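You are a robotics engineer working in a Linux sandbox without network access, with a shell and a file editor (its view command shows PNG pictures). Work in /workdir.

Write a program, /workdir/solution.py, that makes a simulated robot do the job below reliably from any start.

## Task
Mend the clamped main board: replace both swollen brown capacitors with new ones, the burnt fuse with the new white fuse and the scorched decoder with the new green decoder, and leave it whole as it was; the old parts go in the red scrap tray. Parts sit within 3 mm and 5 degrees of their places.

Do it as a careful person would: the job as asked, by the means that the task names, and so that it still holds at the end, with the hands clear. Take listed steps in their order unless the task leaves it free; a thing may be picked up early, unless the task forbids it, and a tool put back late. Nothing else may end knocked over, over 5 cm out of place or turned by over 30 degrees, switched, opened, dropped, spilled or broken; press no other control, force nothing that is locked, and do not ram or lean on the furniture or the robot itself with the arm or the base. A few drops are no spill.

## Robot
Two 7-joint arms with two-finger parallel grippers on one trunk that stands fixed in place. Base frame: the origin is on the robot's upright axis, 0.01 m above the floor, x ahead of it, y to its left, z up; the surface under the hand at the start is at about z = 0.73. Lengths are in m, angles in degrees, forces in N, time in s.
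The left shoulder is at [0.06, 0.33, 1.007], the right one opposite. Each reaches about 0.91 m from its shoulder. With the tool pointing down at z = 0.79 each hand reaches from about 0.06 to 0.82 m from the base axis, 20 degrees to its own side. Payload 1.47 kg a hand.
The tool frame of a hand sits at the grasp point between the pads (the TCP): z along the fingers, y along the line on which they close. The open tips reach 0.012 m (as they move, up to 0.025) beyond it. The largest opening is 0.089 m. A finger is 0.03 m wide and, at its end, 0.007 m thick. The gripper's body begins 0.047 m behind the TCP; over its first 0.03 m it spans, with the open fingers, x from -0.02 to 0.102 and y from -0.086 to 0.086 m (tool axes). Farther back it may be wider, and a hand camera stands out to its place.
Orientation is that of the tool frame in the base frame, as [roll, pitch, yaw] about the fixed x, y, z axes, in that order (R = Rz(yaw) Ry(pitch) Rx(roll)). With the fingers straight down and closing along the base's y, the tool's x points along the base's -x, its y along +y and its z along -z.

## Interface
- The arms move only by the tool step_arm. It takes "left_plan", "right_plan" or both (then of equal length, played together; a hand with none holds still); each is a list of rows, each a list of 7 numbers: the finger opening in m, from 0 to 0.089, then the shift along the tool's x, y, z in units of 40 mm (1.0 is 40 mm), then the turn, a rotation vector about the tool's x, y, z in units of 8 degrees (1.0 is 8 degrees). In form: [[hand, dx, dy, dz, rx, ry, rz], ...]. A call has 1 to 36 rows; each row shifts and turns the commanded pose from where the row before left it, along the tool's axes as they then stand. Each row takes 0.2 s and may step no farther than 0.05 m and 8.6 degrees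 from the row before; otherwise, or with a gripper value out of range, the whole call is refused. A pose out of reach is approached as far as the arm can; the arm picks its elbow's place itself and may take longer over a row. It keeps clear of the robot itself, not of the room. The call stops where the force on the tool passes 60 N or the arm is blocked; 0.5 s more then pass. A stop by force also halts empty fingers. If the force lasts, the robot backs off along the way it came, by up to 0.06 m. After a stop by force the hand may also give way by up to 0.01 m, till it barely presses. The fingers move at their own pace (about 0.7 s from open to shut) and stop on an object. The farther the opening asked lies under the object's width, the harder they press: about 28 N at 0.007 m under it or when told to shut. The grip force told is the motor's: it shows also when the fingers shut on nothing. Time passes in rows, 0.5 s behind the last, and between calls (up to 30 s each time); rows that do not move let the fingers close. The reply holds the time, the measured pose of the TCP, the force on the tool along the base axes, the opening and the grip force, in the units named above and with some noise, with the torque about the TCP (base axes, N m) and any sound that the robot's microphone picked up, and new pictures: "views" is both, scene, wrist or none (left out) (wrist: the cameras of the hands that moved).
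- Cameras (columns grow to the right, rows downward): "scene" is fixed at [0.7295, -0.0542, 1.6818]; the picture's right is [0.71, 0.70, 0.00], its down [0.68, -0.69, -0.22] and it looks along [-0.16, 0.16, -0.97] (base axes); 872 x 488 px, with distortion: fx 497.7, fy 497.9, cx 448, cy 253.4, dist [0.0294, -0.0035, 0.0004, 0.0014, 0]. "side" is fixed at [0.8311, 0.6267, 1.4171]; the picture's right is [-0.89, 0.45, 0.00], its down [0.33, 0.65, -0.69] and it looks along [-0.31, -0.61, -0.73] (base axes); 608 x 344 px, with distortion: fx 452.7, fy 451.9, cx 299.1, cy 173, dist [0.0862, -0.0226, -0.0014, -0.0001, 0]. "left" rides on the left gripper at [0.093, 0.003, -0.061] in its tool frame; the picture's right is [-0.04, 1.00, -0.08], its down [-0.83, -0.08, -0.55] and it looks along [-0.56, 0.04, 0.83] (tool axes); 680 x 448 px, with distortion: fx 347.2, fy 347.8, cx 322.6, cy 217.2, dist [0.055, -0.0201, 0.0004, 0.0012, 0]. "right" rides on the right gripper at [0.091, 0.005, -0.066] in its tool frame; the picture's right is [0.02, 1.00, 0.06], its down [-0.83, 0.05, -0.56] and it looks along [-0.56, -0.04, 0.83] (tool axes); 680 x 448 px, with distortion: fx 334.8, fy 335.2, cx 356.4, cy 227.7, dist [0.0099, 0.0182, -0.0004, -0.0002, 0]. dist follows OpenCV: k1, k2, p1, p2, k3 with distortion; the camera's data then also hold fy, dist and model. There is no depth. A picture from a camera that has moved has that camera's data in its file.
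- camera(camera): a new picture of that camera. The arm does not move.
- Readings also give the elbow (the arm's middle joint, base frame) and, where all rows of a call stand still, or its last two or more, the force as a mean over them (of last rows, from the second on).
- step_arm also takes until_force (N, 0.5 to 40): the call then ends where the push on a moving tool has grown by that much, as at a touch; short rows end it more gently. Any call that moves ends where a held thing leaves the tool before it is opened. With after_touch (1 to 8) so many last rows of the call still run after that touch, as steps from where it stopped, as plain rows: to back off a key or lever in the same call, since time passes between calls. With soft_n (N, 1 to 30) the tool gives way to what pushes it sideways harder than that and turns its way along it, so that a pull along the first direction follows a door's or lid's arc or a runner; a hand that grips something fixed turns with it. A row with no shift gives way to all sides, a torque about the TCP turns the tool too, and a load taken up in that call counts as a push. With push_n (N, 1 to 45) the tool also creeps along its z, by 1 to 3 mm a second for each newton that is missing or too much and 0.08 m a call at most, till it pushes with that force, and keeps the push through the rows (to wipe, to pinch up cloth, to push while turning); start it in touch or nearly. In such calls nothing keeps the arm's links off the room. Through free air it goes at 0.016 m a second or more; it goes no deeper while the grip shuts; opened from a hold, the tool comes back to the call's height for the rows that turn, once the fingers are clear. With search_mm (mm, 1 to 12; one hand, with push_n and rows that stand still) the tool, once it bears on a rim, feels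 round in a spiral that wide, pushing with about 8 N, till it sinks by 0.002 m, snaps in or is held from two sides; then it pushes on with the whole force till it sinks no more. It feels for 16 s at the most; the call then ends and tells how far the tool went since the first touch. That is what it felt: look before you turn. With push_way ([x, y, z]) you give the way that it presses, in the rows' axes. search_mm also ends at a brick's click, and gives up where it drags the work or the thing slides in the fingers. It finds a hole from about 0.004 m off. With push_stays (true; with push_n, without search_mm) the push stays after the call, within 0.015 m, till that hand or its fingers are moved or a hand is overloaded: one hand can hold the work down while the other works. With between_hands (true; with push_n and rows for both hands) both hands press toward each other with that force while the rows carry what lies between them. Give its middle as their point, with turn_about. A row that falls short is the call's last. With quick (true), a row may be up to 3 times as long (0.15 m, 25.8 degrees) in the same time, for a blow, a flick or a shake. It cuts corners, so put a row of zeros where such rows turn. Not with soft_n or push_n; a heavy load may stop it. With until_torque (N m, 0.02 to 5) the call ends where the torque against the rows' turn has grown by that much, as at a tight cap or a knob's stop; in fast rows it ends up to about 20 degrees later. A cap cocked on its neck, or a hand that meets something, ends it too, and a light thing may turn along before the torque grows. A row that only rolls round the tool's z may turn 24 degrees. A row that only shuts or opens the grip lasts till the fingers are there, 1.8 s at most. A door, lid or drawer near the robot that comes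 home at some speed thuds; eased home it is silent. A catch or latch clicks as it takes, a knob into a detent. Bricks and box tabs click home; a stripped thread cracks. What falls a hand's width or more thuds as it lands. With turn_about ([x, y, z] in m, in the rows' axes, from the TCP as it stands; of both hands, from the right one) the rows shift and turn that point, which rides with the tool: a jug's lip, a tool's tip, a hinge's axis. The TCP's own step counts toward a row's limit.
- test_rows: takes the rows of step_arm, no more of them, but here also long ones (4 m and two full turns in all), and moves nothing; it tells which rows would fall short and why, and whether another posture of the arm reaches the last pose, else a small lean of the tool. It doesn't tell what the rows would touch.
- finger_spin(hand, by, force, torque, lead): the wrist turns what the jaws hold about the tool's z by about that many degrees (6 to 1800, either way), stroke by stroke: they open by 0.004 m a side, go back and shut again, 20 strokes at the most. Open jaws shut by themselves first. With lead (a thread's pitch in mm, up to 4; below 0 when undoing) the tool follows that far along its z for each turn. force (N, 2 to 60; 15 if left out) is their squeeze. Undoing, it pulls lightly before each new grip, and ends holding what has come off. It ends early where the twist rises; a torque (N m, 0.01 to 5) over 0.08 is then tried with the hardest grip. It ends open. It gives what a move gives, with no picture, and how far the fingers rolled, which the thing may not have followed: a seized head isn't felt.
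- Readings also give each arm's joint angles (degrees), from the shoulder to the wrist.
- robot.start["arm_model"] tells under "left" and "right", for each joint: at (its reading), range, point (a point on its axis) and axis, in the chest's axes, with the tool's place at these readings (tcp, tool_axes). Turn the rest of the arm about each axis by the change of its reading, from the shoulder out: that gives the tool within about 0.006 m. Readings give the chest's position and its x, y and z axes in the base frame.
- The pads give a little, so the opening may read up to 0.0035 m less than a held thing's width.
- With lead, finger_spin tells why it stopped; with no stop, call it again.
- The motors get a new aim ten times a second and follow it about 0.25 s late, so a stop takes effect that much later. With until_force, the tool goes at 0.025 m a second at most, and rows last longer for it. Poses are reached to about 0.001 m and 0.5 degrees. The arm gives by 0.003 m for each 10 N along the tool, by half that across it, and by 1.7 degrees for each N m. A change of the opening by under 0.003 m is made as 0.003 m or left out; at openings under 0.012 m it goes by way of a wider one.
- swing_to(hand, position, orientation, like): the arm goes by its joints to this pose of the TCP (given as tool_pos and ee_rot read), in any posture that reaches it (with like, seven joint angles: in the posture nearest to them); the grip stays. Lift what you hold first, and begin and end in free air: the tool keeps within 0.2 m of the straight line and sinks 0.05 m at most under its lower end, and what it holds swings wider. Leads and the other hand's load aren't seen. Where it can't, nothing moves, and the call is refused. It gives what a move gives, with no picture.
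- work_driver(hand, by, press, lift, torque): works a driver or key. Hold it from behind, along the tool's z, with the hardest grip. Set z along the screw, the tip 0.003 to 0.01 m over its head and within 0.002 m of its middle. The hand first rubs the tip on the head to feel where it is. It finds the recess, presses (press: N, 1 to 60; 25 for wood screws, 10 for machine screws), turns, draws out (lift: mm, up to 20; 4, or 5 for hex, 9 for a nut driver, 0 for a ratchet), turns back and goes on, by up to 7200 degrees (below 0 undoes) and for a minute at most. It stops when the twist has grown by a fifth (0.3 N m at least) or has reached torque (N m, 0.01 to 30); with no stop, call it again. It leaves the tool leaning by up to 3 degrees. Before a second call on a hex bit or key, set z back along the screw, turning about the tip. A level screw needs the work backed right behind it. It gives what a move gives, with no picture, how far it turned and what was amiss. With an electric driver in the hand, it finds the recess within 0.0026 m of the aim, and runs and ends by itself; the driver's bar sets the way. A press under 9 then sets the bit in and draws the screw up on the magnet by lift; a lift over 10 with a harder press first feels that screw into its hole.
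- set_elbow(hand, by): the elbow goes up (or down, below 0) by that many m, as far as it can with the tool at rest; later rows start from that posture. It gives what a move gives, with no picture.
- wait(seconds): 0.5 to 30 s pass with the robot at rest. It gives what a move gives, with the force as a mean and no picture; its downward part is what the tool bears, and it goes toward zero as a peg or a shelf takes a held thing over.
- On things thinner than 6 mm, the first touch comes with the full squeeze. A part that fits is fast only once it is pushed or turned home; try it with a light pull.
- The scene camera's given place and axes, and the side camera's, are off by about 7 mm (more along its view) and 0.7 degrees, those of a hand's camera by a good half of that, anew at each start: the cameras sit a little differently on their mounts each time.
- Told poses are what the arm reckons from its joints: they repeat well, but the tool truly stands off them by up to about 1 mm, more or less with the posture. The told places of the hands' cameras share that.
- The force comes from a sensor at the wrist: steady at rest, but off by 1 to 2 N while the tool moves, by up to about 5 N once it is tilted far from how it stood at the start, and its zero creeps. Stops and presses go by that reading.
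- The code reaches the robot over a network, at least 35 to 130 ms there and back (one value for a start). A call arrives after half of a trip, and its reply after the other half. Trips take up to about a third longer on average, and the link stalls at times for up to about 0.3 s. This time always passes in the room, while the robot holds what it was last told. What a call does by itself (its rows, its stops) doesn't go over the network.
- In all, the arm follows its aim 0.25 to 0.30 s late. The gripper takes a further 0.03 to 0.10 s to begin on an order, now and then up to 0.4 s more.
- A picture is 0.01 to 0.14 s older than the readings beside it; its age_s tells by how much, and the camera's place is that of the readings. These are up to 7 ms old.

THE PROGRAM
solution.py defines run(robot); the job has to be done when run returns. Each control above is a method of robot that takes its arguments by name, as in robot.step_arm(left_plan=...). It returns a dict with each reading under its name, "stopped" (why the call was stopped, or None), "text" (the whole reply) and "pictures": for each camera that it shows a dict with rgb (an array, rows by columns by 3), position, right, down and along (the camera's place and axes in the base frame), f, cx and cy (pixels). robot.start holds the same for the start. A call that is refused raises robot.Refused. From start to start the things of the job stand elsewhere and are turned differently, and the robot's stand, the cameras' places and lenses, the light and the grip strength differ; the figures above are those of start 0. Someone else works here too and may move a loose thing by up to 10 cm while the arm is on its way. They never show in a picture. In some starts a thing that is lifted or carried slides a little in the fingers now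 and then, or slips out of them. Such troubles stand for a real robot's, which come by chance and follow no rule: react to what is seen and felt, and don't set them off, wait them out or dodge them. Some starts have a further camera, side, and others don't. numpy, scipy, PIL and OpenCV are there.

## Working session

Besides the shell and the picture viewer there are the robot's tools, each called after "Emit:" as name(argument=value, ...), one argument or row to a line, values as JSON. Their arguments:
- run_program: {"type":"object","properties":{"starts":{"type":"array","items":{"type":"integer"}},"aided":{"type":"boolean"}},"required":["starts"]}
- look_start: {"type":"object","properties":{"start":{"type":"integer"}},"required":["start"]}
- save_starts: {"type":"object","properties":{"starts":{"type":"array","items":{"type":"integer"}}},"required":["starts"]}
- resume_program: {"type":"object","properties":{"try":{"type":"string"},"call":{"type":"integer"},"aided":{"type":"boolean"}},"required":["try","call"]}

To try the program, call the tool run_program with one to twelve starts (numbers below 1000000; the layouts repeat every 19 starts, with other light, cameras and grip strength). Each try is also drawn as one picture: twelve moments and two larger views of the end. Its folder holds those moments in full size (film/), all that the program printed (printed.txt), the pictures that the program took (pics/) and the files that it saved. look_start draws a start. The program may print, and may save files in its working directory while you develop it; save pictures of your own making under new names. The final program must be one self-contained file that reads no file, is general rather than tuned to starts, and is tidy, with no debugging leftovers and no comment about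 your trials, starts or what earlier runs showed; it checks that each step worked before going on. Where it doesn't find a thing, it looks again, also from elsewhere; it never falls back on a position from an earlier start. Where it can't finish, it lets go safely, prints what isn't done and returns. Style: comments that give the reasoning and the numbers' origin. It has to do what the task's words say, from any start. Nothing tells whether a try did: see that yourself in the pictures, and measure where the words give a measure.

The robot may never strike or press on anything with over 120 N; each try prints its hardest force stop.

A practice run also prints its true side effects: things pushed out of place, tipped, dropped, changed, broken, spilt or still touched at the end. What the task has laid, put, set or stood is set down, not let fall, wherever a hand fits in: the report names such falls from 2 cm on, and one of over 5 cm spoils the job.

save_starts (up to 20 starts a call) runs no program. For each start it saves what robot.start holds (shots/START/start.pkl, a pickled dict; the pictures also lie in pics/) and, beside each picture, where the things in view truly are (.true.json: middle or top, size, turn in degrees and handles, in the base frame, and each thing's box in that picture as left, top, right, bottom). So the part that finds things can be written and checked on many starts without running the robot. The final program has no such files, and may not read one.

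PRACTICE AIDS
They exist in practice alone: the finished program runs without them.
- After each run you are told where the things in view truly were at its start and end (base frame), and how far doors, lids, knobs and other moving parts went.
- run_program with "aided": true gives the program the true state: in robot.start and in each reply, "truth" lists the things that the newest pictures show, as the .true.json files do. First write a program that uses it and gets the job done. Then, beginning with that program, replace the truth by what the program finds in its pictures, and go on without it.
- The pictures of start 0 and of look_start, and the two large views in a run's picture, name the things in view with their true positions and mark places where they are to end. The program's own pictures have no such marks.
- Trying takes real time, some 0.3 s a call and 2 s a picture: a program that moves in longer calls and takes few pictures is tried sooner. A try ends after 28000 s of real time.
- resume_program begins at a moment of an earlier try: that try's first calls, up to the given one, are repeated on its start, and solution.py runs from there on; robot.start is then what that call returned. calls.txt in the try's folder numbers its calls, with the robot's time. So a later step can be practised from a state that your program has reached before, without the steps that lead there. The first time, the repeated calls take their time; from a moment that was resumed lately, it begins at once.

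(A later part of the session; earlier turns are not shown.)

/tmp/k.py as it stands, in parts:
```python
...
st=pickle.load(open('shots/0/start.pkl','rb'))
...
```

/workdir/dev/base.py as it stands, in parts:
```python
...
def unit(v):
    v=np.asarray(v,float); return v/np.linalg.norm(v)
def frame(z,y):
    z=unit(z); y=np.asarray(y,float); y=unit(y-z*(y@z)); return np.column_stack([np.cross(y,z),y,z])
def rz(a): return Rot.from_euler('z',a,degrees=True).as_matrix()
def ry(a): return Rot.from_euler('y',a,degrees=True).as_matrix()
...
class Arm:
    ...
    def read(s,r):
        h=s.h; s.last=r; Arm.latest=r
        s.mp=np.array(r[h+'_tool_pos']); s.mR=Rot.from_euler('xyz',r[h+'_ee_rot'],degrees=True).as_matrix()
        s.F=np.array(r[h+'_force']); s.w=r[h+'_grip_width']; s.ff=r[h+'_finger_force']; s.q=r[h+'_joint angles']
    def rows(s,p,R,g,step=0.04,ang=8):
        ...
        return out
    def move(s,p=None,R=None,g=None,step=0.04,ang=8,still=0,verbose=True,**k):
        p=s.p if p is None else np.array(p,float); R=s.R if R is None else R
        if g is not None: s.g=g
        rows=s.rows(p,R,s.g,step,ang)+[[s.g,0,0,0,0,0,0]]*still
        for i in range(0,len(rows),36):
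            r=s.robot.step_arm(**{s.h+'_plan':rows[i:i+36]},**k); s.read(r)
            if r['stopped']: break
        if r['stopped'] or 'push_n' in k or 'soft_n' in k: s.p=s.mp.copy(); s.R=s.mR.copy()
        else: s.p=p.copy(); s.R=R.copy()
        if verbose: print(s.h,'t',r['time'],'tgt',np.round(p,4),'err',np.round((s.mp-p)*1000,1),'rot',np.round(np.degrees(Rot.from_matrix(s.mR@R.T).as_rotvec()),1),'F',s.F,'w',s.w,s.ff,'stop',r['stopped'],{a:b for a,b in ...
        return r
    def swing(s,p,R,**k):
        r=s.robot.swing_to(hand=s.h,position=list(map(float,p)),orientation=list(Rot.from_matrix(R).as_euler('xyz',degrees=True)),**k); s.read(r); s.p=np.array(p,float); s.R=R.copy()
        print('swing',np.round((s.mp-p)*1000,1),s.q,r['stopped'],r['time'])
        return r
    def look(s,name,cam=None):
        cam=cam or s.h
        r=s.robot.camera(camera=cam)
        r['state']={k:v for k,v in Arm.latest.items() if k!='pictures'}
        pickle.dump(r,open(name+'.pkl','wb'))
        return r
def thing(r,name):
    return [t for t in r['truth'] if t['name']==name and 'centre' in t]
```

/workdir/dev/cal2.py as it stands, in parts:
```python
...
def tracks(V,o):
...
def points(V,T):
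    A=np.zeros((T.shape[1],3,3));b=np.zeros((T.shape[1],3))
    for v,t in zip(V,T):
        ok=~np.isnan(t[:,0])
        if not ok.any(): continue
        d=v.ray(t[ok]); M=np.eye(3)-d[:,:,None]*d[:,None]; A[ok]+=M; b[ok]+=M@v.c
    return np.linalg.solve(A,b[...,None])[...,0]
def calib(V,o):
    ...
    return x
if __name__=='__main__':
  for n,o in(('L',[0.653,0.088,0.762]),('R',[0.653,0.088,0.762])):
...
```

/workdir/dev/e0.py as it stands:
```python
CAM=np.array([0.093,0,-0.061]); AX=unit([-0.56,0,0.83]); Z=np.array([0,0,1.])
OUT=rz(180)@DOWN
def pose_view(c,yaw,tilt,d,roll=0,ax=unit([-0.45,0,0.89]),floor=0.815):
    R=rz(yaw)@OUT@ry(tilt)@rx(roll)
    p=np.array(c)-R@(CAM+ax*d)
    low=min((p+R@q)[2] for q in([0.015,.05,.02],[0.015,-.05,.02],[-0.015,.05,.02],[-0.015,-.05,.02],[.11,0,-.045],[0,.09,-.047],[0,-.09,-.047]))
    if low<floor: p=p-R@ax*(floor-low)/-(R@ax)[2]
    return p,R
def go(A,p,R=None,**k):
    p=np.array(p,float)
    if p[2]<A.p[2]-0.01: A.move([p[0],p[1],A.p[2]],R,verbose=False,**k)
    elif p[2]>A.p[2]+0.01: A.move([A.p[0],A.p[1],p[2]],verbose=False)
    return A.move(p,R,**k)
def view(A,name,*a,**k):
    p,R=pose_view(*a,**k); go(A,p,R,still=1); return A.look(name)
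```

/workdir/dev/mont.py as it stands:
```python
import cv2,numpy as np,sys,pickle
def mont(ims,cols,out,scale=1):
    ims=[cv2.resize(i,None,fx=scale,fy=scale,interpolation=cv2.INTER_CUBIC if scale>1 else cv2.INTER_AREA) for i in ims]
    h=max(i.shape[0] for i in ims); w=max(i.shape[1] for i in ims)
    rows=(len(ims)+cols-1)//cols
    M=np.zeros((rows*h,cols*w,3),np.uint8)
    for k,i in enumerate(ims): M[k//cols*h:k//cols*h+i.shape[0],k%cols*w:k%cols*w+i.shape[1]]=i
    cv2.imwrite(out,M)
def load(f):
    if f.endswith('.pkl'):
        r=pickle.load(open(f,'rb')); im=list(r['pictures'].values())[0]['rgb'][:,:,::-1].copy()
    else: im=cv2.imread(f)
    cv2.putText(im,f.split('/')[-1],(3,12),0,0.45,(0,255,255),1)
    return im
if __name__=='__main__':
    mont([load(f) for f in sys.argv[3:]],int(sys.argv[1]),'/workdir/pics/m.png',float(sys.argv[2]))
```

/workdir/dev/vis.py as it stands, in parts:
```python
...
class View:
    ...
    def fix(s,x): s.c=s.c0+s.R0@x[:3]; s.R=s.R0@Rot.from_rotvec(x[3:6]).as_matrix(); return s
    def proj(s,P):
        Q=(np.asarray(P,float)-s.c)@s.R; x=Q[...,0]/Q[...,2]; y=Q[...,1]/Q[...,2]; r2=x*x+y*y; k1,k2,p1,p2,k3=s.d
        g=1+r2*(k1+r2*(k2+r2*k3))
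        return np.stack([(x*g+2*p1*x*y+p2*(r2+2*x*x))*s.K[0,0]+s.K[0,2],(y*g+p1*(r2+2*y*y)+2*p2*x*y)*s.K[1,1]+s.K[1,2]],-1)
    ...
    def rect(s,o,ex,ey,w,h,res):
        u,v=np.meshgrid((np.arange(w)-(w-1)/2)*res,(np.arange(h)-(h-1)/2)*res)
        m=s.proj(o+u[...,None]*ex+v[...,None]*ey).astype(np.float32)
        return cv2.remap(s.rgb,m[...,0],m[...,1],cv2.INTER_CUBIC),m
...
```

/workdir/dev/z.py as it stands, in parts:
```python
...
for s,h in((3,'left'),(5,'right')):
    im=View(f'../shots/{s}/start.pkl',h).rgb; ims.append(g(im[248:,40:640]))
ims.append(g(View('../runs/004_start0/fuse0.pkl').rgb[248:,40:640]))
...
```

View /workdir/pics/m.png

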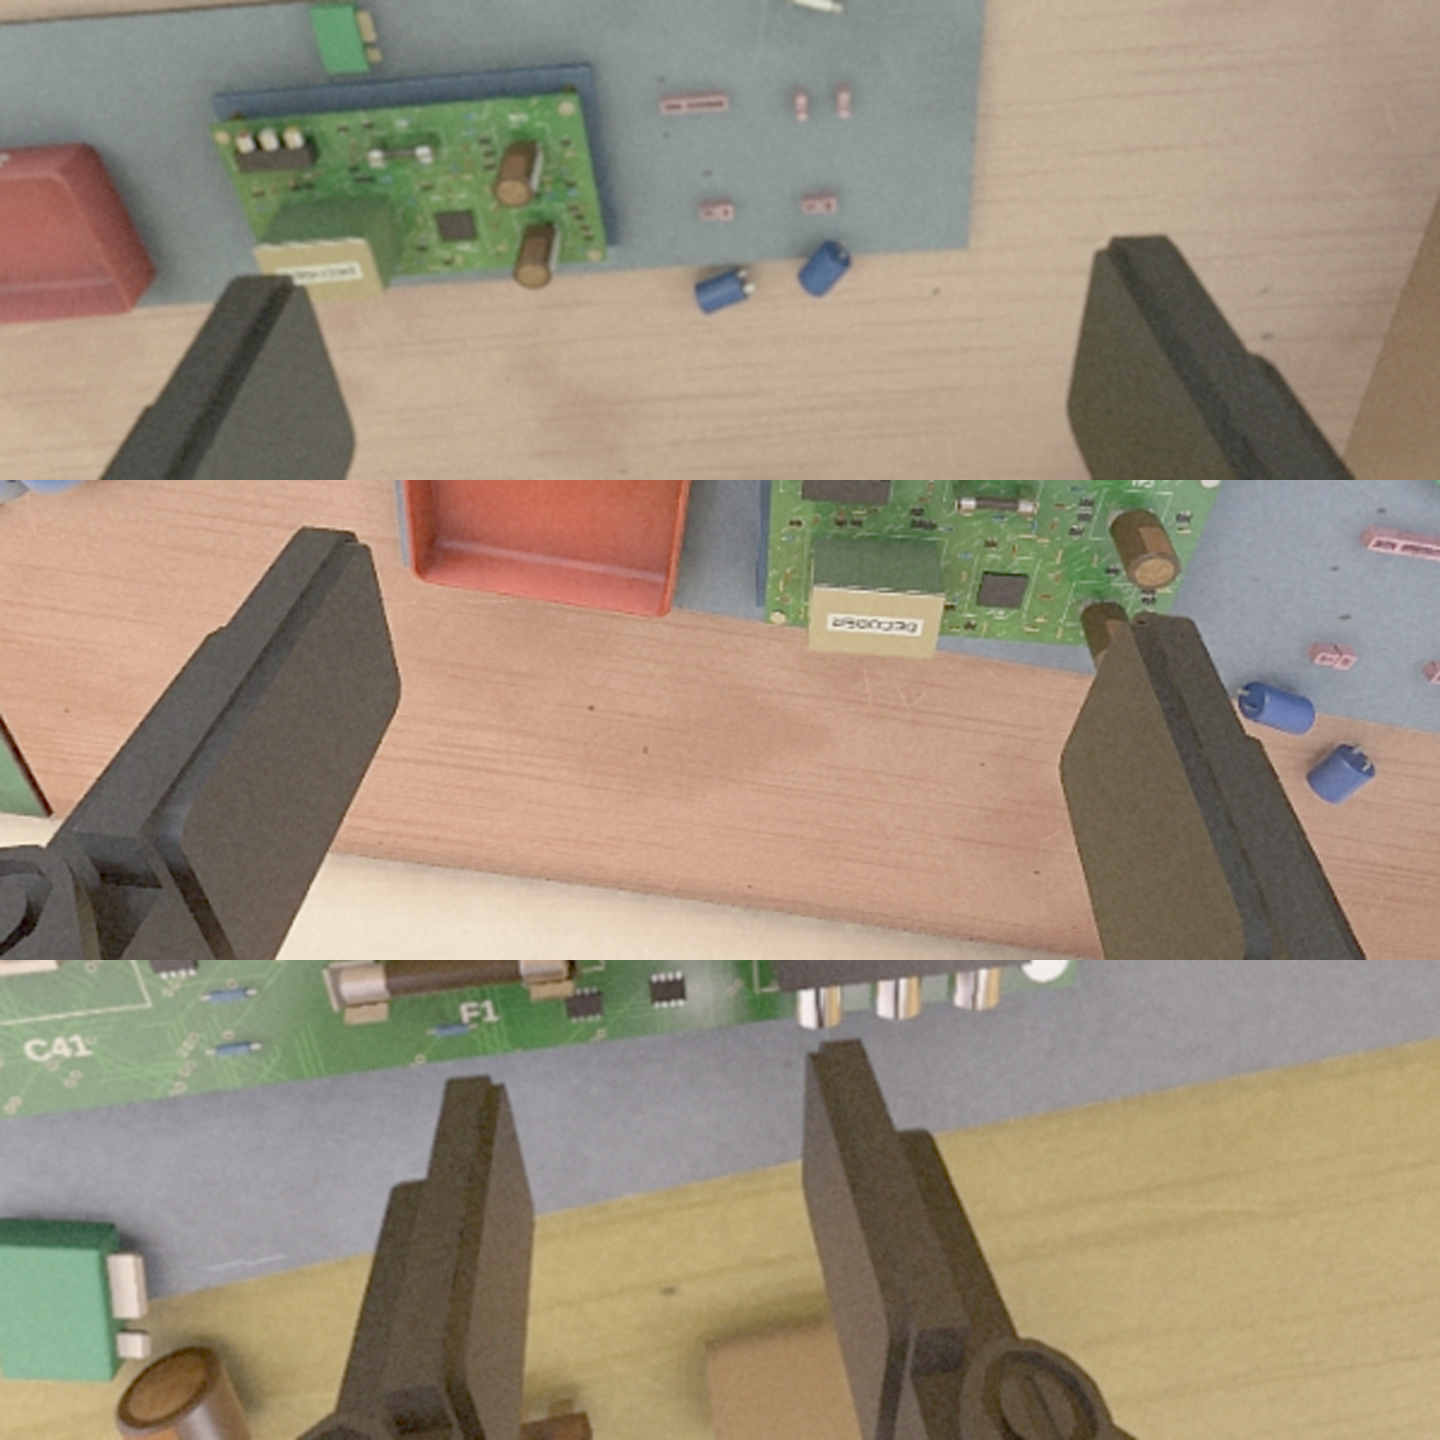

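```bash
cd /workdir/dev; cat > fing.py <<'E'
from vis import *
from scipy.ndimage import map_coordinates, gaussian_filter1d
def tip(w): return 0.0246-0.0548+np.sqrt(0.0548**2-(w/2-0.009)**2)
G0=np.array([0.0,-0.015,0.016,0.007,0.0,0.0])
def model(w,side,G):
    dz,xf,xn,th,dy,dc=G; t=tip(w); y=w/2+dy
    E=[([-.010,y,t+dz],[.010,y,t+dz],10),([xf,y,t-.005],[xf,y,t-.032],12),([xn,y+th,t-.005],[xn,y+th,t-.014],6),([.015+dc,y+.003,t-.001+dc],[.015+dc,y+.006,t-.001+dc],4)]
    P=np.vstack([np.linspace(a,b,n) for a,b,n in E]); T=np.vstack([np.tile(np.subtract(b,a),(n,1)) for a,b,n in E])
    return P*[1,side,1],T*[1,side,1],np.array([0.005,(y+.002)*side,t-.015])
def pr(v,w,side,G):
    P,T,C=model(w,side,G); f=lambda P:v.proj(v.tp+P@v.tR.T)
    uv=f(P); t=f(P+T*0.01)-uv; n=np.c_[t[:,1],-t[:,0]]/np.linalg.norm(t,axis=1)[:,None]
    n*=np.sign(((uv-f(C))*n).sum(1))[:,None]; return uv,n
def samp(im,uv): return map_coordinates(im,[uv[...,1],uv[...,0]],order=1,mode='nearest')
def find(v,w,G,reach):
    g=cv2.GaussianBlur(v.rgb.astype(np.float32).mean(2),(0,0),0.7); out=[]
    for side in(-1,1):
        uv,n=pr(v,w,side,G)
        if reach:
            gb=np.log(cv2.GaussianBlur(g,(0,0),1.5)+20)
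            sh=np.stack(np.meshgrid(np.arange(-reach,reach+1),np.arange(-reach,reach+1)),-1).reshape(-1,1,2)
            sc=np.clip(samp(gb,uv+sh+2.5*n)-samp(gb,uv+sh-2.5*n),-1,0.5).sum(1); uv=uv+sh[sc.argmax()]
        s=np.arange(-4,4.01,0.25); t=np.c_[n[:,1],-n[:,0]]
        p=sum(samp(g,uv[:,None]+s[:,None]*n[:,None]+k*t[:,None]) for k in(-1,0,1))/3
        d=gaussian_filter1d(p,3,axis=1,order=1); i=d[:,1:-1].argmax(1)+1; a,b,c=[d[np.arange(len(i)),i+k] for k in(-1,0,1)]
        o=s[i]+0.25*np.clip(0.5*(a-c)/(a+c-2*b-1e-9),-1,1)
        out.append((side,uv+o[:,None]*n,n,(b>1)&(uv[:,1]<443)))
    return out
def resid(v,w,obs,G): return np.concatenate([((pr(v,w,s,G)[0]-q)*n).sum(1)*ok for s,q,n,ok in obs])
def width(v): return v.r.get('state',v.r)[v.h+'_grip_width']
def fit(V,G):
    x=np.zeros(6)
    for reach in(30,3,0):
        O=[find(v.fix(x),width(v),G,reach) for v in V]
        r=least_squares(lambda x:np.concatenate([resid(v.fix(x),width(v),o,G) for v,o in zip(V,O)]+[x[:3]/0.004*.3,x[3:]/0.007*.3]),x,x_scale=.001,loss='soft_l1',f_scale=0.3); x=r.x
    return x,O,r
if __name__=='__main__':
    S=[[View(f'../runs/004_start0/{n}.pkl') for n in('calL0','calL5','olddec0','fuse0','fuse1','clip0','sock0','slot0')]]+[[View(f'../shots/{s}/start.pkl',h)] for s in range(20) for h in('left','right')]
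    G=G0.copy()
    for it in range(4):
        F=[fit(V,G) for V in S]; H=np.diag((0.3/np.array([.0003,.0005,.001,.001,.0005,.001]))**2); b=H@(G0-G)
        for V,(x,O,r) in zip(S,F):
            f=lambda x,G:np.concatenate([resid(v.fix(x),width(v),o,G) for v,o in zip(V,O)]+[x[:3]/0.004*.3,x[3:]/0.007*.3])
            r0=f(x,G); W=1/np.sqrt(1+(r0/.3)**2); Jx=np.array([(f(x+e*1e-6,G)-r0)/1e-6 for e in np.eye(6)]).T*W[:,None]; Jg=np.array([(f(x,G+e*1e-6)-r0)/1e-6 for e in np.eye(6)]).T*W[:,None]
            N=np.eye(len(r0))-Jx@np.linalg.pinv(Jx); H+=Jg.T@N@Jg; b-=Jg.T@N@(r0*W)
        G=G+np.linalg.solve(H,b); print(G*1000)
    for x,O,r in F[:22]: print((x[:3]*1000).round(2),np.degrees(x[3:]).round(2),np.median(np.abs(r.fun)).round(2),r.fun.std().round(2))
    X=np.array([f[0] for f in F]); print(X.mean(0)*1000,X.std(0)*1000)
    np.save('G.npy',G); np.save('cal0L.npy',F[0][0]); np.save('cal0R.npy',F[2][0])
E
time python3 fing.py
```

```text
[ -0.1288 -14.8998  15.5989   7.0361   0.0749   0.1317]
[ -0.2796 -14.5527  15.9666   6.9903   0.1237   0.2901]
[ -0.337  -14.4292  16.1222   6.9714   0.1576   0.3446]
[ -0.3468 -14.4113  16.1732   6.959    0.1827   0.3594]
[-2.38 -3.38  2.68] [ 0.64 -0.57  0.5 ] 0.23 0.71
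[-3.91 -3.85  2.98] [0.14 0.03 0.22] 0.1 0.42
[1.86 1.41 8.14] [-0.24 -0.01  0.4 ] 0.09 0.38
[0.77 0.64 1.42] [-0.48  0.21  0.46] 0.08 0.48
[ 3.46 -1.41  8.03] [ 0.1  -0.16 -0.03] 0.05 0.59
[ 2.08  4.69 -1.74] [-0.01  0.28 -0.12] 0.04 0.1
[-0.74 -0.67 -2.92] [-0.22  0.15 -0.01] 0.05 0.08
[-0.13 -0.69 -1.8 ] [0.21 0.11 0.2 ] 0.04 0.09
[1.6  0.14 3.99] [-0.08 -0.07  0.01] 0.07 0.39
[-0.04  3.54  4.48] [ 0.07 -0.35 -0.42] 0.08 0.15
[-2.6  -1.08 -5.76] [ 0.31 -0.35 -0.35] 0.12 0.16
[2.43 2.34 1.11] [-0.13  0.17  0.2 ] 0.06 0.09
[ 2.95  2.49 -1.02] [-0.26  0.03 -0.22] 0.11 0.35
[ 2.46 -4.73  3.2 ] [ 0.04  0.31 -0.  ] 0.02 0.1
[ 1.64  2.33 -4.34] [ 0.29 -0.08 -0.12] 0.06 0.11
[-0.34  4.72  6.48] [-0.25  0.21 -0.09] 0.04 0.21
[ 2.68 -2.58  4.56] [-0.16 -0.05 -0.08] 0.05 0.08
[ 2.55 -0.54  0.77] [0.18 0.47 0.28] 0.07 0.2
[-0.71 -3.38 -5.56] [ 0.11 -0.16  0.33] 0.06 0.27
[-2.33  1.86  4.47] [ 0.15  0.14 -0.2 ] 0.06 0.14
[-5.02  1.11  2.02] [0.01 0.13 0.4 ] 0.08 0.12
[ 0.91 -2.43  0.49] [-0.43  0.38  0.11] 0.07 0.13
[-0.1769  0.1723  1.9725  0.1904  0.8093  1.1846] [2.7387 2.8812 3.9086 4.1895 4.1342 4.1963]
real	0m24.393s
user	0m24.329s
sys	0m0.308s
```

```bash
cd /workdir; cat > dev/e4.py <<'E'
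def run(robot):
    s=robot.start
    L=Arm(robot,'left'); Rr=Arm(robot,'right')
    B=thing(s,'clamped main board')[0]; b=np.array(B['centre']); by=B['yaw']+90
    Rr.swing([0.45,-0.35,1.0],OUT,like=[0,20,0,110,0,60,0])
    L.swing([0.45,0.3,1.0],OUT,like=[0,20,0,110,0,60,0])
    def cal(A,n,y0):
        for i,(o,yaw,tilt,d,roll) in enumerate([([0,0,0],0,20,0.22,0),([0,0.07,0],0,20,0.17,0),([0,-0.07,0],0,20,0.17,0),([-.04,0,0],-80,10,0.2,15),([-.04,0,0],80,10,0.2,-15),([-0.04,0,0],0,0,0.15,0)]):
            view(A,f'cal{n}{i}',b+o,y0+yaw,tilt,d,roll,floor=b[2]+0.06)
    for A,n,y in((Rr,'R',-0.3),(L,'L',0.35)):
        go(A,[0.42,y,0.81],OUT)
        for g in(89,75,60,45,30,15):
            A.move(g=g/1000,still=1); A.look(f'f{n}{g}')
        go(A,[0.42,y,0.9],OUT,g=0.089)
        cal(A,n,20 if n=='R' else -10); go(A,[0.45,y,1.0],OUT)
    if b[1]<0.08: return
    P=np.array([0.5,-0.04,0.9]); z=unit([0.6,0.8,0])
    for i,y in enumerate(([0.8,-0.6,0],[0,0,1])):
        Rr.move(P,frame(z,y),g=0.021)
        R=rz(-90)@OUT@ry(22)
        L.move(P-z*0.04-R@CAM+[0,0,0.3],R); L.look(f'g{i}')
        if i==0:
            Rr.move(g=0.089); L.look('g2')
E
cat dev/base.py dev/e0.py dev/e4.py > solution.py; sed -i 's/verbose=True/verbose=False/' solution.py
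```

```text
(no output)
```

Emit:
run_program(
  starts=[0,4,7],
  aided=true,
)

```text
start 0: the program ran to its end; ended at 99 s after 78 calls; force stops 0; side effects: none; picture: runs/005_start0/film.png
truly, at the start (base frame, m): clamped main board middle [0.653, 0.088, 0.756], turned -84.0 degrees; new blue capacitor middle [0.732, 0.256, 0.74], turned 86.0 degrees; new blue capacitor middle [0.761, 0.203, 0.74], turned -45.0 degrees; new white fuse middle [0.562, 0.364, 0.741], turned 135.0 degrees; new green decoder middle [0.526, 0.212, 0.741], turned 167.0 degrees; tin shield cover middle [0.675, 0.045, 0.779], turned -84.0 degrees; swollen brown capacitor middle [0.62, 0.148, 0.78], turned -84.0 degrees; swollen brown capacitor middle [0.675, 0.154, 0.78], turned -84.0 degrees; burnt fuse middle [0.617, 0.086, 0.771], turned -84.0 degrees; red scrap tray top [0.691, -0.164, 0.742], turned -83.0 degrees; red scrap tray middle [0.691, -0.164, 0.751], turned -83.0 degrees; blue cloth middle [0.662, -0.448, 0.751], its own corners [[0.796, -0.481, 0.731], [0.743, -0.411, 0.731], [0.591, -0.392, 0.731], [0.541, -0.543, 0.752]], 28% lying open; slate work mat middle [0.638, 0.065, 0.739], turned -83.0 degrees
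truly, at the end (base frame, m): clamped main board middle [0.653, 0.088, 0.756], turned -84.0 degrees; new blue capacitor middle [0.732, 0.256, 0.74], turned 86.0 degrees; new blue capacitor middle [0.761, 0.203, 0.74], turned -45.0 degrees; new white fuse middle [0.562, 0.364, 0.741], turned 135.0 degrees; new green decoder middle [0.526, 0.212, 0.741], turned 167.0 degrees; tin shield cover middle [0.675, 0.045, 0.779], turned -84.0 degrees; swollen brown capacitor middle [0.62, 0.148, 0.78], turned -84.0 degrees; swollen brown capacitor middle [0.675, 0.154, 0.78], turned -84.0 degrees; burnt fuse middle [0.617, 0.086, 0.771], turned -84.0 degrees; red scrap tray top [0.691, -0.164, 0.742], turned -83.0 degrees; slate work mat middle [0.638, 0.065, 0.739], turned -83.0 degrees; red scrap tray middle [0.691, -0.164, 0.751], turned -83.0 degrees
swing [ 0.   0.3 -0.4] [-5.1, -16.5, 1.9, 128.5, 0.6, 67.9, -3.2] None 3.7
swing [ 0.   0.3 -0.4] [5.2, -16.2, -0.8, 128.2, -0.2, 68.1, 4.5] None 7.5

start 4: the program ran to its end; ended at 83 s after 68 calls; force stops 0; side effects: none; picture: runs/005_start4/film.png
truly, at the start (base frame, m): clamped main board middle [0.617, -0.026, 0.768], turned -92.0 degrees; new blue capacitor middle [0.74, -0.036, 0.753], turned 89.0 degrees; new blue capacitor middle [0.784, 0.199, 0.753], turned 166.0 degrees; new white fuse middle [0.547, 0.236, 0.753], turned -108.0 degrees; new green decoder middle [0.516, -0.032, 0.754], turned 20.0 degrees; tin shield cover middle [0.633, -0.074, 0.792], turned -92.0 degrees; swollen brown capacitor middle [0.593, 0.039, 0.793], turned -92.0 degrees; swollen brown capacitor middle [0.649, 0.036, 0.793], turned -92.0 degrees; burnt fuse middle [0.58, -0.023, 0.784], turned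 -92.0 degrees; red scrap tray top [0.645, -0.255, 0.754], turned -89.0 degrees; red scrap tray middle [0.645, -0.255, 0.763], turned -89.0 degrees; slate work mat middle [0.616, -0.017, 0.751], turned -89.0 degrees; blue cloth middle [0.602, -0.528, 0.763], its own corners [[0.733, -0.574, 0.743], [0.687, -0.5, 0.743], [0.537, -0.467, 0.743], [0.473, -0.611, 0.764]], 28% lying open
truly, at the end (base frame, m): clamped main board middle [0.617, -0.026, 0.768], turned -92.0 degrees; new blue capacitor middle [0.74, -0.036, 0.753], turned 89.0 degrees; new blue capacitor middle [0.784, 0.199, 0.753], turned 166.0 degrees; new white fuse middle [0.547, 0.236, 0.753], turned -108.0 degrees; new green decoder middle [0.516, -0.032, 0.754], turned 20.0 degrees; tin shield cover middle [0.633, -0.074, 0.792], turned -92.0 degrees; swollen brown capacitor middle [0.593, 0.039, 0.793], turned -92.0 degrees; swollen brown capacitor middle [0.649, 0.036, 0.793], turned -92.0 degrees; burnt fuse middle [0.58, -0.023, 0.784], turned -92.0 degrees; red scrap tray top [0.645, -0.255, 0.754], turned -89.0 degrees; red scrap tray middle [0.645, -0.255, 0.763], turned -89.0 degrees; blue cloth middle [0.602, -0.528, 0.763], its own corners [[0.733, -0.574, 0.743], [0.687, -0.5, 0.743], [0.537, -0.467, 0.743], [0.473, -0.611, 0.764]], 28% lying open; slate work mat middle [0.616, -0.017, 0.751], turned -89.0 degrees
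swing [ 0.3 -0.3 -0.1] [-0.8, -16.3, -2.1, 128.3, -0.5, 68.0, -2.5] None 3.6
swing [0.1 0.2 0.1] [5.9, -16.4, -1.4, 128.4, -0.3, 67.8, 4.5] None 7.5

start 7: the program ran to its end; ended at 82 s after 68 calls; force stops 0; side effects: none; picture: runs/005_start7/film.png
truly, at the start (base frame, m): clamped main board middle [0.647, -0.039, 0.767], turned -87.0 degrees; new blue capacitor middle [0.708, 0.095, 0.759], turned 49.0 degrees; new blue capacitor middle [0.811, 0.221, 0.751], turned -46.0 degrees; new white fuse middle [0.629, 0.293, 0.751], turned -122.0 degrees; new green decoder middle [0.599, 0.203, 0.752], turned -40.0 degrees; tin shield cover middle [0.668, -0.085, 0.791], turned -87.0 degrees; swollen brown capacitor middle [0.616, 0.024, 0.792], turned -87.0 degrees; swollen brown capacitor middle [0.673, 0.027, 0.792], turned -87.0 degrees; burnt fuse middle [0.61, -0.039, 0.783], turned -87.0 degrees; red scrap tray top [0.684, -0.239, 0.752], turned -90.0 degrees; red scrap tray middle [0.684, -0.239, 0.762], turned -90.0 degrees; slate work mat middle [0.66, 0.002, 0.75], turned -90.0 degrees
truly, at the end (base frame, m): clamped main board middle [0.647, -0.039, 0.767], turned -87.0 degrees; new blue capacitor middle [0.708, 0.095, 0.759], turned 49.0 degrees; new blue capacitor middle [0.811, 0.221, 0.751], turned -46.0 degrees; new white fuse middle [0.629, 0.293, 0.751], turned -122.0 degrees; new green decoder middle [0.599, 0.203, 0.752], turned -40.0 degrees; tin shield cover middle [0.668, -0.085, 0.791], turned -87.0 degrees; swollen brown capacitor middle [0.616, 0.024, 0.792], turned -87.0 degrees; swollen brown capacitor middle [0.673, 0.027, 0.792], turned -87.0 degrees; burnt fuse middle [0.61, -0.039, 0.783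], turned -87.0 degrees; red scrap tray top [0.684, -0.239, 0.752], turned -90.0 degrees; red scrap tray middle [0.684, -0.239, 0.762], turned -90.0 degrees; blue cloth middle [0.634, -0.509, 0.761], its own corners [[0.763, -0.558, 0.741], [0.719, -0.483, 0.741], [0.57, -0.446, 0.741], [0.503, -0.589, 0.762]], 28% lying open; slate work mat middle [0.66, 0.002, 0.75], turned -90.0 degrees
swing [-0.2  0.3 -0.1] [-3.3, -16.6, 0.3, 128.6, 0.2, 67.8, -3.1] None 3.6
swing [-0.2 -0.1  0.1] [5.5, -16.4, -1.0, 128.4, -0.1, 67.9, 4.6] None 7.4
```

```bash
cd /workdir/dev; cat > fing2.py <<'E'
from fing import *
import cal2
G=np.load('G.npy'); ws=(89,75,60,45,30,15)
S=[]
for s in(0,4,7):
  for n in'LR':
    B=[View(f'../runs/005_start{s}/cal{n}{i}.pkl') for i in range(6)]
    t=[t for t in B[0].r['truth'] if 'main board' in t['name']][0]; o=np.array(t['centre'])+[0,0,0.006]
    cal2.calib(B,o)
    V=[View(f'../runs/005_start{s}/f{n}{g}.pkl') for g in ws]
    x,O,r=fit(V,G); print('   finger',(x[:3]*1000).round(2),np.degrees(x[3:]).round(2),np.median(np.abs(r.fun)).round(2),[width(v) for v in V])
    T,_=cal2.tracks([b.fix(x) for b in B],o); P=cal2.points(B,T); e=np.nan_to_num(np.linalg.norm(np.array([v.proj(P) for v in B])-T,axis=2)); T=T[:,e.max(0)<2.5]
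    S.append((s,n,V,O,B,T,x))
def f(p):
    G=p[:6]; D=np.vstack([np.zeros((1,2)),p[6:16].reshape(5,2)]); R=[(G-G0)/.001]
    for k,(s,n,V,O,B,T,_) in enumerate(S):
        x=p[16+6*k:22+6*k]
        for v,o,d in zip(V,O,D): R.append(resid(v.fix(x),width(v),o,G+[d[0],0,0,0,d[1],d[0]*.45]))
        for b in B:b.fix(x)
        P=cal2.points(B,T); R.append(0.3*np.nan_to_num(np.array([v.proj(P) for v in B])-T).ravel()); R.append(x/np.repeat([.004,.005],3)*.3)
    return np.concatenate(R)
r=least_squares(f,np.r_[G,np.zeros(10),np.concatenate([a[-1] for a in S])],x_scale=.001,loss='soft_l1',f_scale=.3,max_nfev=15)
p=r.x; print(p[:6]*1000,p[6:16].reshape(5,2).T*1000)
for k,(s,n,V,O,B,T,_) in enumerate(S):
    x=p[16+6*k:22+6*k]; P=cal2.points([b.fix(x) for b in B],T); e=np.linalg.norm(np.array([v.proj(P) for v in B])-T,axis=2)
    print(s,n,(x[:3]*1000).round(2),np.degrees(x[3:]).round(2),np.median(P[:,2]).round(4),np.nanmedian(e,axis=1).round(2)); np.save(f'cal{s}{n}.npy',x)
E
time python3 fing2.py
cat > z.py <<'E'
from vis import *
from mont import mont
def grid(im,res,step=0.01,off=(0,0)):
    im=np.ascontiguousarray(im[:,:,::-1]); h,w=im.shape[:2]; o=im.copy()
    for k in range(-40,41):
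        x=int(round((w-1)/2+(k*step-off[0])/res)); y=int(round((h-1)/2+(k*step-off[1])/res))
        cv2.line(o,(x,0),(x,h),(255,255,0),1); cv2.line(o,(0,y),(w,y),(255,255,0),1)
        if k%2==0:
          for t in(im,o): cv2.putText(t,f'{k*step*1000:.0f}',(x+1,10),0,0.35,(0,255,255)); cv2.putText(t,f'{k*step*1000:.0f}',(0,y-1),0,0.35,(0,255,255))
    return cv2.addWeighted(im,0.75,o,0.25,0)
if __name__=='__main__':
  ims=[]
  for n,ax in(('g0',1),('g2',1),('g1',0)):
    v=View(f'../runs/005_start0/{n}.pkl').fix(np.load('cal0L.npy')); st=v.r['state']; p=np.array(st['right_tool_pos']); R=Rot.from_euler('xyz',st['right_ee_rot'],degrees=True).as_matrix()
    ims.append(grid(v.rect(p-R[:,2]*0.07,R[:,ax],R[:,2],650,600,0.0004)[0],0.0004,off=(0,-0.07)))
  mont(ims,3,'../pics/m.png')
E
python3 z.py
```

```text
[-3.0573 -4.008   3.2743] [-0.0476 -0.2356  0.499 ] 0.762 [74 57 46 49 71 65] [0.18 0.23 0.2  0.27 0.21 0.2 ] [-0.1069  0.0559]
   finger [-2.95 -4.32  2.76] [ 0.37 -0.31  0.48] 0.15 [0.0888, 0.0747, 0.0599, 0.0448, 0.03, 0.0148]
[1.7559 1.4749 8.0857] [-0.2968  0.1006  0.425 ] 0.7629 [85 69 66 51 66 70] [0.24 0.25 0.3  0.5  0.29 0.31] [-0.6824  0.2699]
   finger [2.05 1.72 7.83] [0.1  0.05 0.48] 0.11 [0.0888, 0.0747, 0.0599, 0.0448, 0.03, 0.0148]
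[-0.292   2.8965  5.0024] [-0.0585 -0.2556 -0.3059] 0.7744 [56 39 42 41 41 51] [0.26 0.2  0.2  0.25 0.23 0.26] [-0.0631  0.0931]
   finger [-0.03  2.96  4.48] [-0.25 -0.18 -0.25] 0.18 [0.0888, 0.0748, 0.0601, 0.0447, 0.03, 0.0147]
[-4.4229 -3.8554 -5.4706] [-0.634   0.134   0.0146] 0.7746 [83 72 61 55 55 69] [0.33 0.58 0.74 0.38 0.38 0.48] [-0.1984 -0.8874]
   finger [-2.16 -1.44 -6.28] [ 0.09 -0.45 -0.11] 0.26 [0.0888, 0.0748, 0.0601, 0.0447, 0.03, 0.0147]
[0.8819 4.0131 7.3188] [-0.8689 -0.3095 -0.0891] 0.7742 [55 42 29 39 52 52] [0.31 0.25 0.37 0.23 0.18 0.24] [-0.0902  0.1659]
   finger [0.08 4.53 6.81] [-0.34 -0.07  0.03] 0.2 [0.0888, 0.0748, 0.06, 0.0448, 0.03, 0.0148]
[ 2.7678 -2.9601  5.1803] [-0.4438 -0.0838  0.1351] 0.7733 [105  95  88  73  77  91] [0.22 0.17 0.22 0.21 0.16 0.16] [0.072  0.0595]
   finger [ 2.72 -2.66  4.28] [ 0.09 -0.17 -0.02] 0.14 [0.0888, 0.0748, 0.06, 0.0448, 0.03, 0.0148]
[ -0.4532 -14.8735  15.8918   6.8282   0.2067   0.0944] [[ 0.0333  0.0715  0.0145  0.0407  0.0478]
 [ 0.0216 -0.1195 -0.0008 -0.1139 -0.0144]]
0 L [-3.06 -4.97  3.47] [-0.23 -0.25  0.46] 0.7615 [0.24 0.24 0.35 0.21 0.34 0.26]
0 R [2.04 1.44 8.28] [-0.28  0.04  0.46] 0.7628 [0.25 0.23 0.34 0.55 0.21 0.37]
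4 L [0.41 4.12 4.37] [ 0.15 -0.39 -0.26] 0.7754 [0.4  0.54 0.24 0.71 0.59 0.53]
4 R [-2.37 -1.51 -5.83] [-0.15 -0.37 -0.15] 0.7759 [0.44 0.65 1.08 0.44 0.43 1.44]
7 L [0.07 4.18 7.32] [-0.82 -0.08  0.  ] 0.7742 [0.47 0.36 0.38 0.23 0.15 0.6 ]
7 R [ 2.53 -3.27  4.92] [-0.49 -0.08 -0.  ] 0.7733 [0.3  0.41 0.39 0.55 0.31 0.41]
real	0m18.028s
user	0m18.182s
sys	0m0.918s
```

View /workdir/pics/m.png

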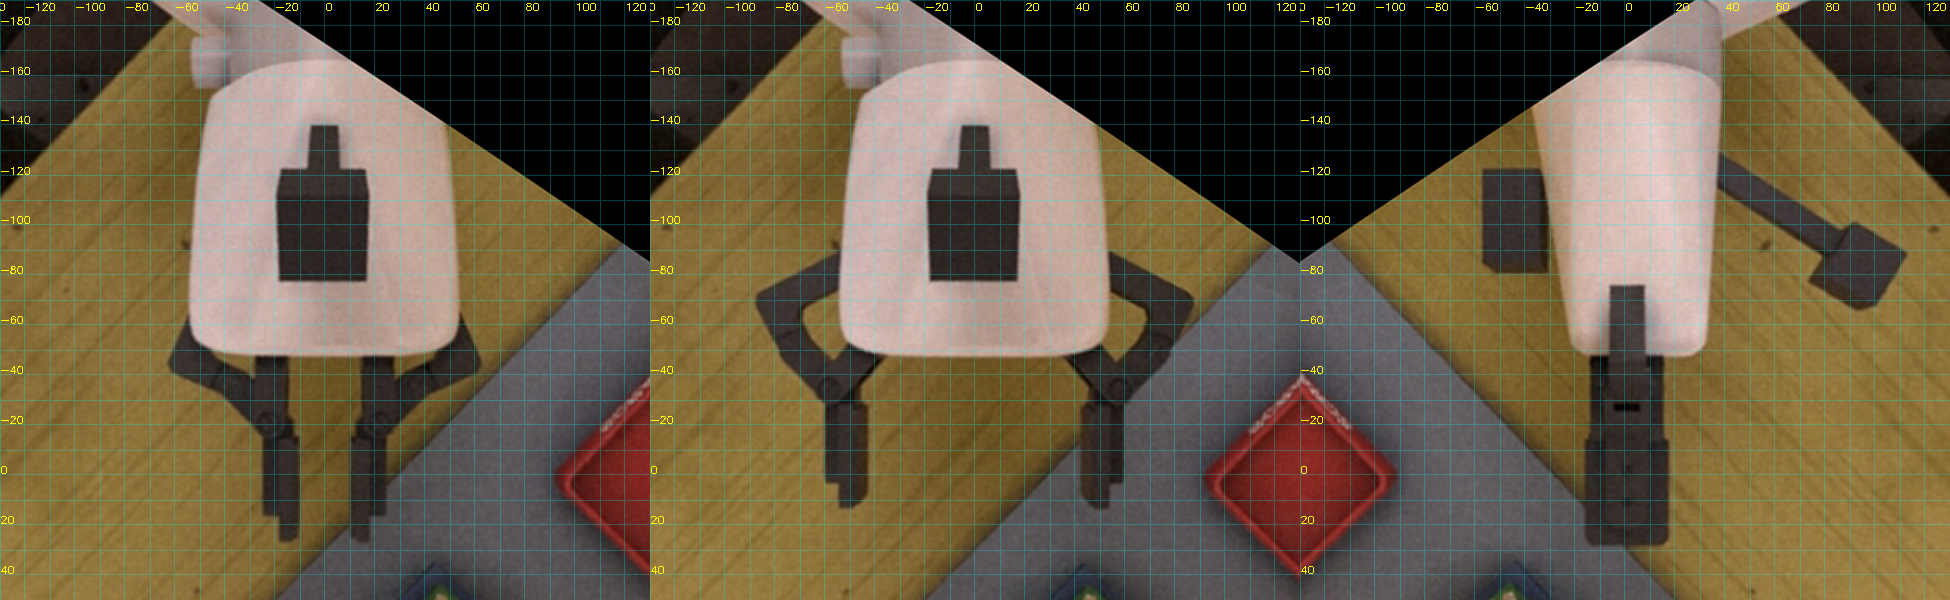

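```bash
cd /workdir/dev; cat > z2.py <<'E'
from z import *
def rz(a): return Rot.from_euler('z',a,degrees=True).as_matrix()
X=np.load('cal0L.npy')
def V(n,run='004_start0'): return View(f'../runs/{run}/{n}.pkl').fix(X)
def show(v,o,yaw,c,w,h,res,step=0.01):
    R=rz(yaw); return grid(v.rect(np.array(o)+R@c,R[:,0],-R[:,1],w,h,res)[0],res,step,off=(c[0],-c[1]))
if __name__=='__main__':
  ims=[show(V('olddec0'),[0.653,0.088,0.762],-84,[0,0,0],1000,640,0.00022),show(V('all'),[0.618,0.109,0.765],-81,[0,0,0],1000,640,0.00022)]
  mont(ims,2,'../pics/m.png')
  mont([V(n).rgb[:,:,::-1] for n in('fuse2','sock0','sock1','slot0','slot1','clip0')],3,'../pics/m2.png')
E
python3 z2.py
```

```text
(no output)
```

View /workdir/pics/m.png

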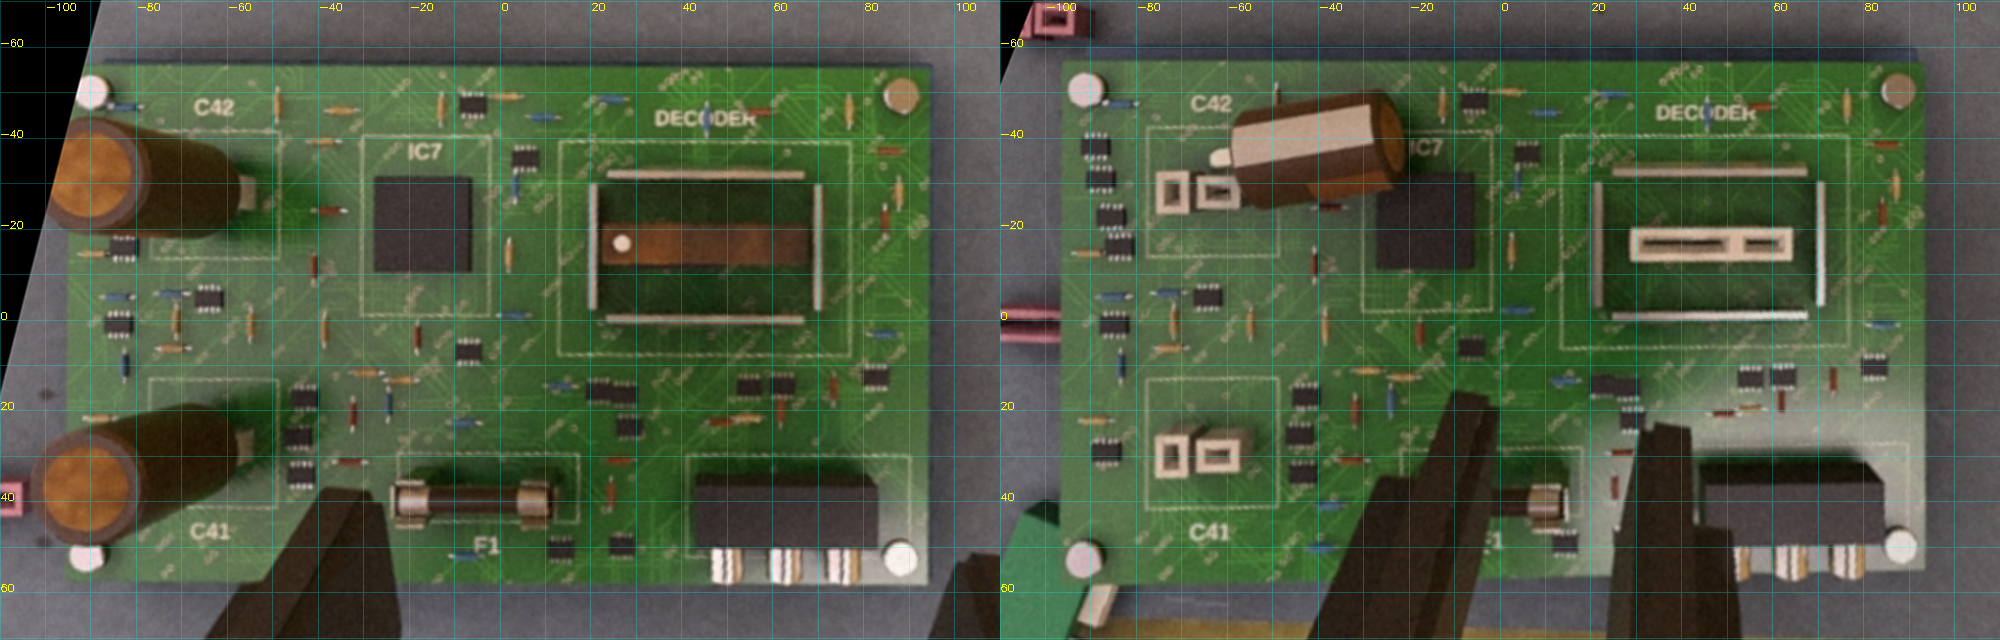

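```bash
cd /workdir/dev; cat > z3.py <<'E'
from z2 import *
def crop(v,c,w=130,h=100):
    return v.rgb[max(0,c[1]-h//2):c[1]+h//2,max(0,c[0]-w//2):c[0]+w//2,::-1]
def at(v,P): return crop(v,v.proj(P).astype(int))
r3='003_start0'
ims=[crop(V('fuse0',r3),(330,295)),crop(V('fuse1',r3),(335,275)),crop(V('fuse1'),(325,297)),crop(V('cap0_a'),(470,295)),crop(V('fuse0'),(230,250)),at(V('fuse2'),[0.615,0.092,0.77]),at(V('clip1'),[0.582,0.105,0.772]),at(V('sock1'),[0.582,0.105,0.772]),
 crop(V('fuse1',r3),(70,180)),crop(V('hold2',r3),(125,50)),crop(V('hold1',r3),(425,152)),crop(V('hold2',r3),(502,190),140,104)]
mont(ims,4,'../pics/m.png',3.6)
import json,glob
D={}
for s in range(19):
    T={}
    for f in glob.glob(f'../shots/{s}/pics/*.true.json'):
        for t in json.load(open(f))['things']:
            if 'centre' in t: T[t['name'],tuple(t['centre'])]=t
    T=list(T.values()); B=[t for t in T if 'board' in t['name']][0]; M=[t for t in T if 'mat' in t['name']]
    k=M[0]['size'][0]/0.5 if M else B['size'][0]/0.16
    for t in T:
        if t['name'][:3] in('swo','bur','tin','cla'):
            q=(np.array(t['centre'])-[*B['centre'][:2],B['foot_top_z'][0]])@rz(B['yaw'])/k
            D.setdefault(t['name']+('+' if q[1]>0.02 else ''),[]).append(np.r_[q,np.array(t['size'])/k,(np.array(t['foot_top_z'])-B['foot_top_z'][0])/k])
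        if t['name'][:3]=='new': D.setdefault(t['name'],[]).append(np.array(t['size'])/k)
        if 'mat' in t['name']: D.setdefault('mat',[]).append(np.r_[np.array(t['size'])/k,(B['foot_top_z'][0]-t['foot_top_z'][0])/k])
for k,v in D.items(): print(k,(np.mean(v,0)*1000).round(2),(np.std(v,0)*1000).round(1))
E
python3 z3.py; grep -o "{'name': 'scorched[^}]*}" ../runs/004_start0/printed.txt
```

```text
clamped main board [  0.     0.    14.48 160.54 100.04  28.79   0.    28.96] [0.  0.  0.2 0.2 0.2 0.2 0.  0.3]
new blue capacitor [16.73 16.73 27.61] [0.3 0.3 0.3]
new white fuse [24.24  4.68  4.68] [0.3 0.1 0.1]
new green decoder [30.31  6.19 22.31] [0.2 0.2 0.2]
tin shield cover [36.37 13.61 32.81 45.45 31.83 26.46 19.48 46.22] [0.4 0.4 0.3 0.2 0.2 0.2 0.3 0.3]
swollen brown capacitor [-49.98 -21.11  33.76  16.73  16.73  27.61  19.94  47.62] [0.3 0.4 0.3 0.3 0.3 0.3 0.2 0.3]
swollen brown capacitor+ [-49.91  22.7   33.76  16.73  16.73  27.61  19.94  47.62] [0.3 0.4 0.3 0.3 0.3 0.3 0.2 0.3]
burnt fuse [ -1.51 -28.77  26.5   24.24   4.68   4.68  24.12  28.84] [0.3 0.3 0.2 0.3 0.1 0.1 0.3 0.2]
mat [500.   159.06  14.51   6.15] [0.  0.2 0.2 0.2]
{'name': 'scorched decoder', 'centre': [0.674, 0.045, 0.777], 'size': [0.038, 0.008, 0.028], 'yaw': -84.0, 'tilt': 0, 'foot_top_z': [0.763, 0.791]}
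```

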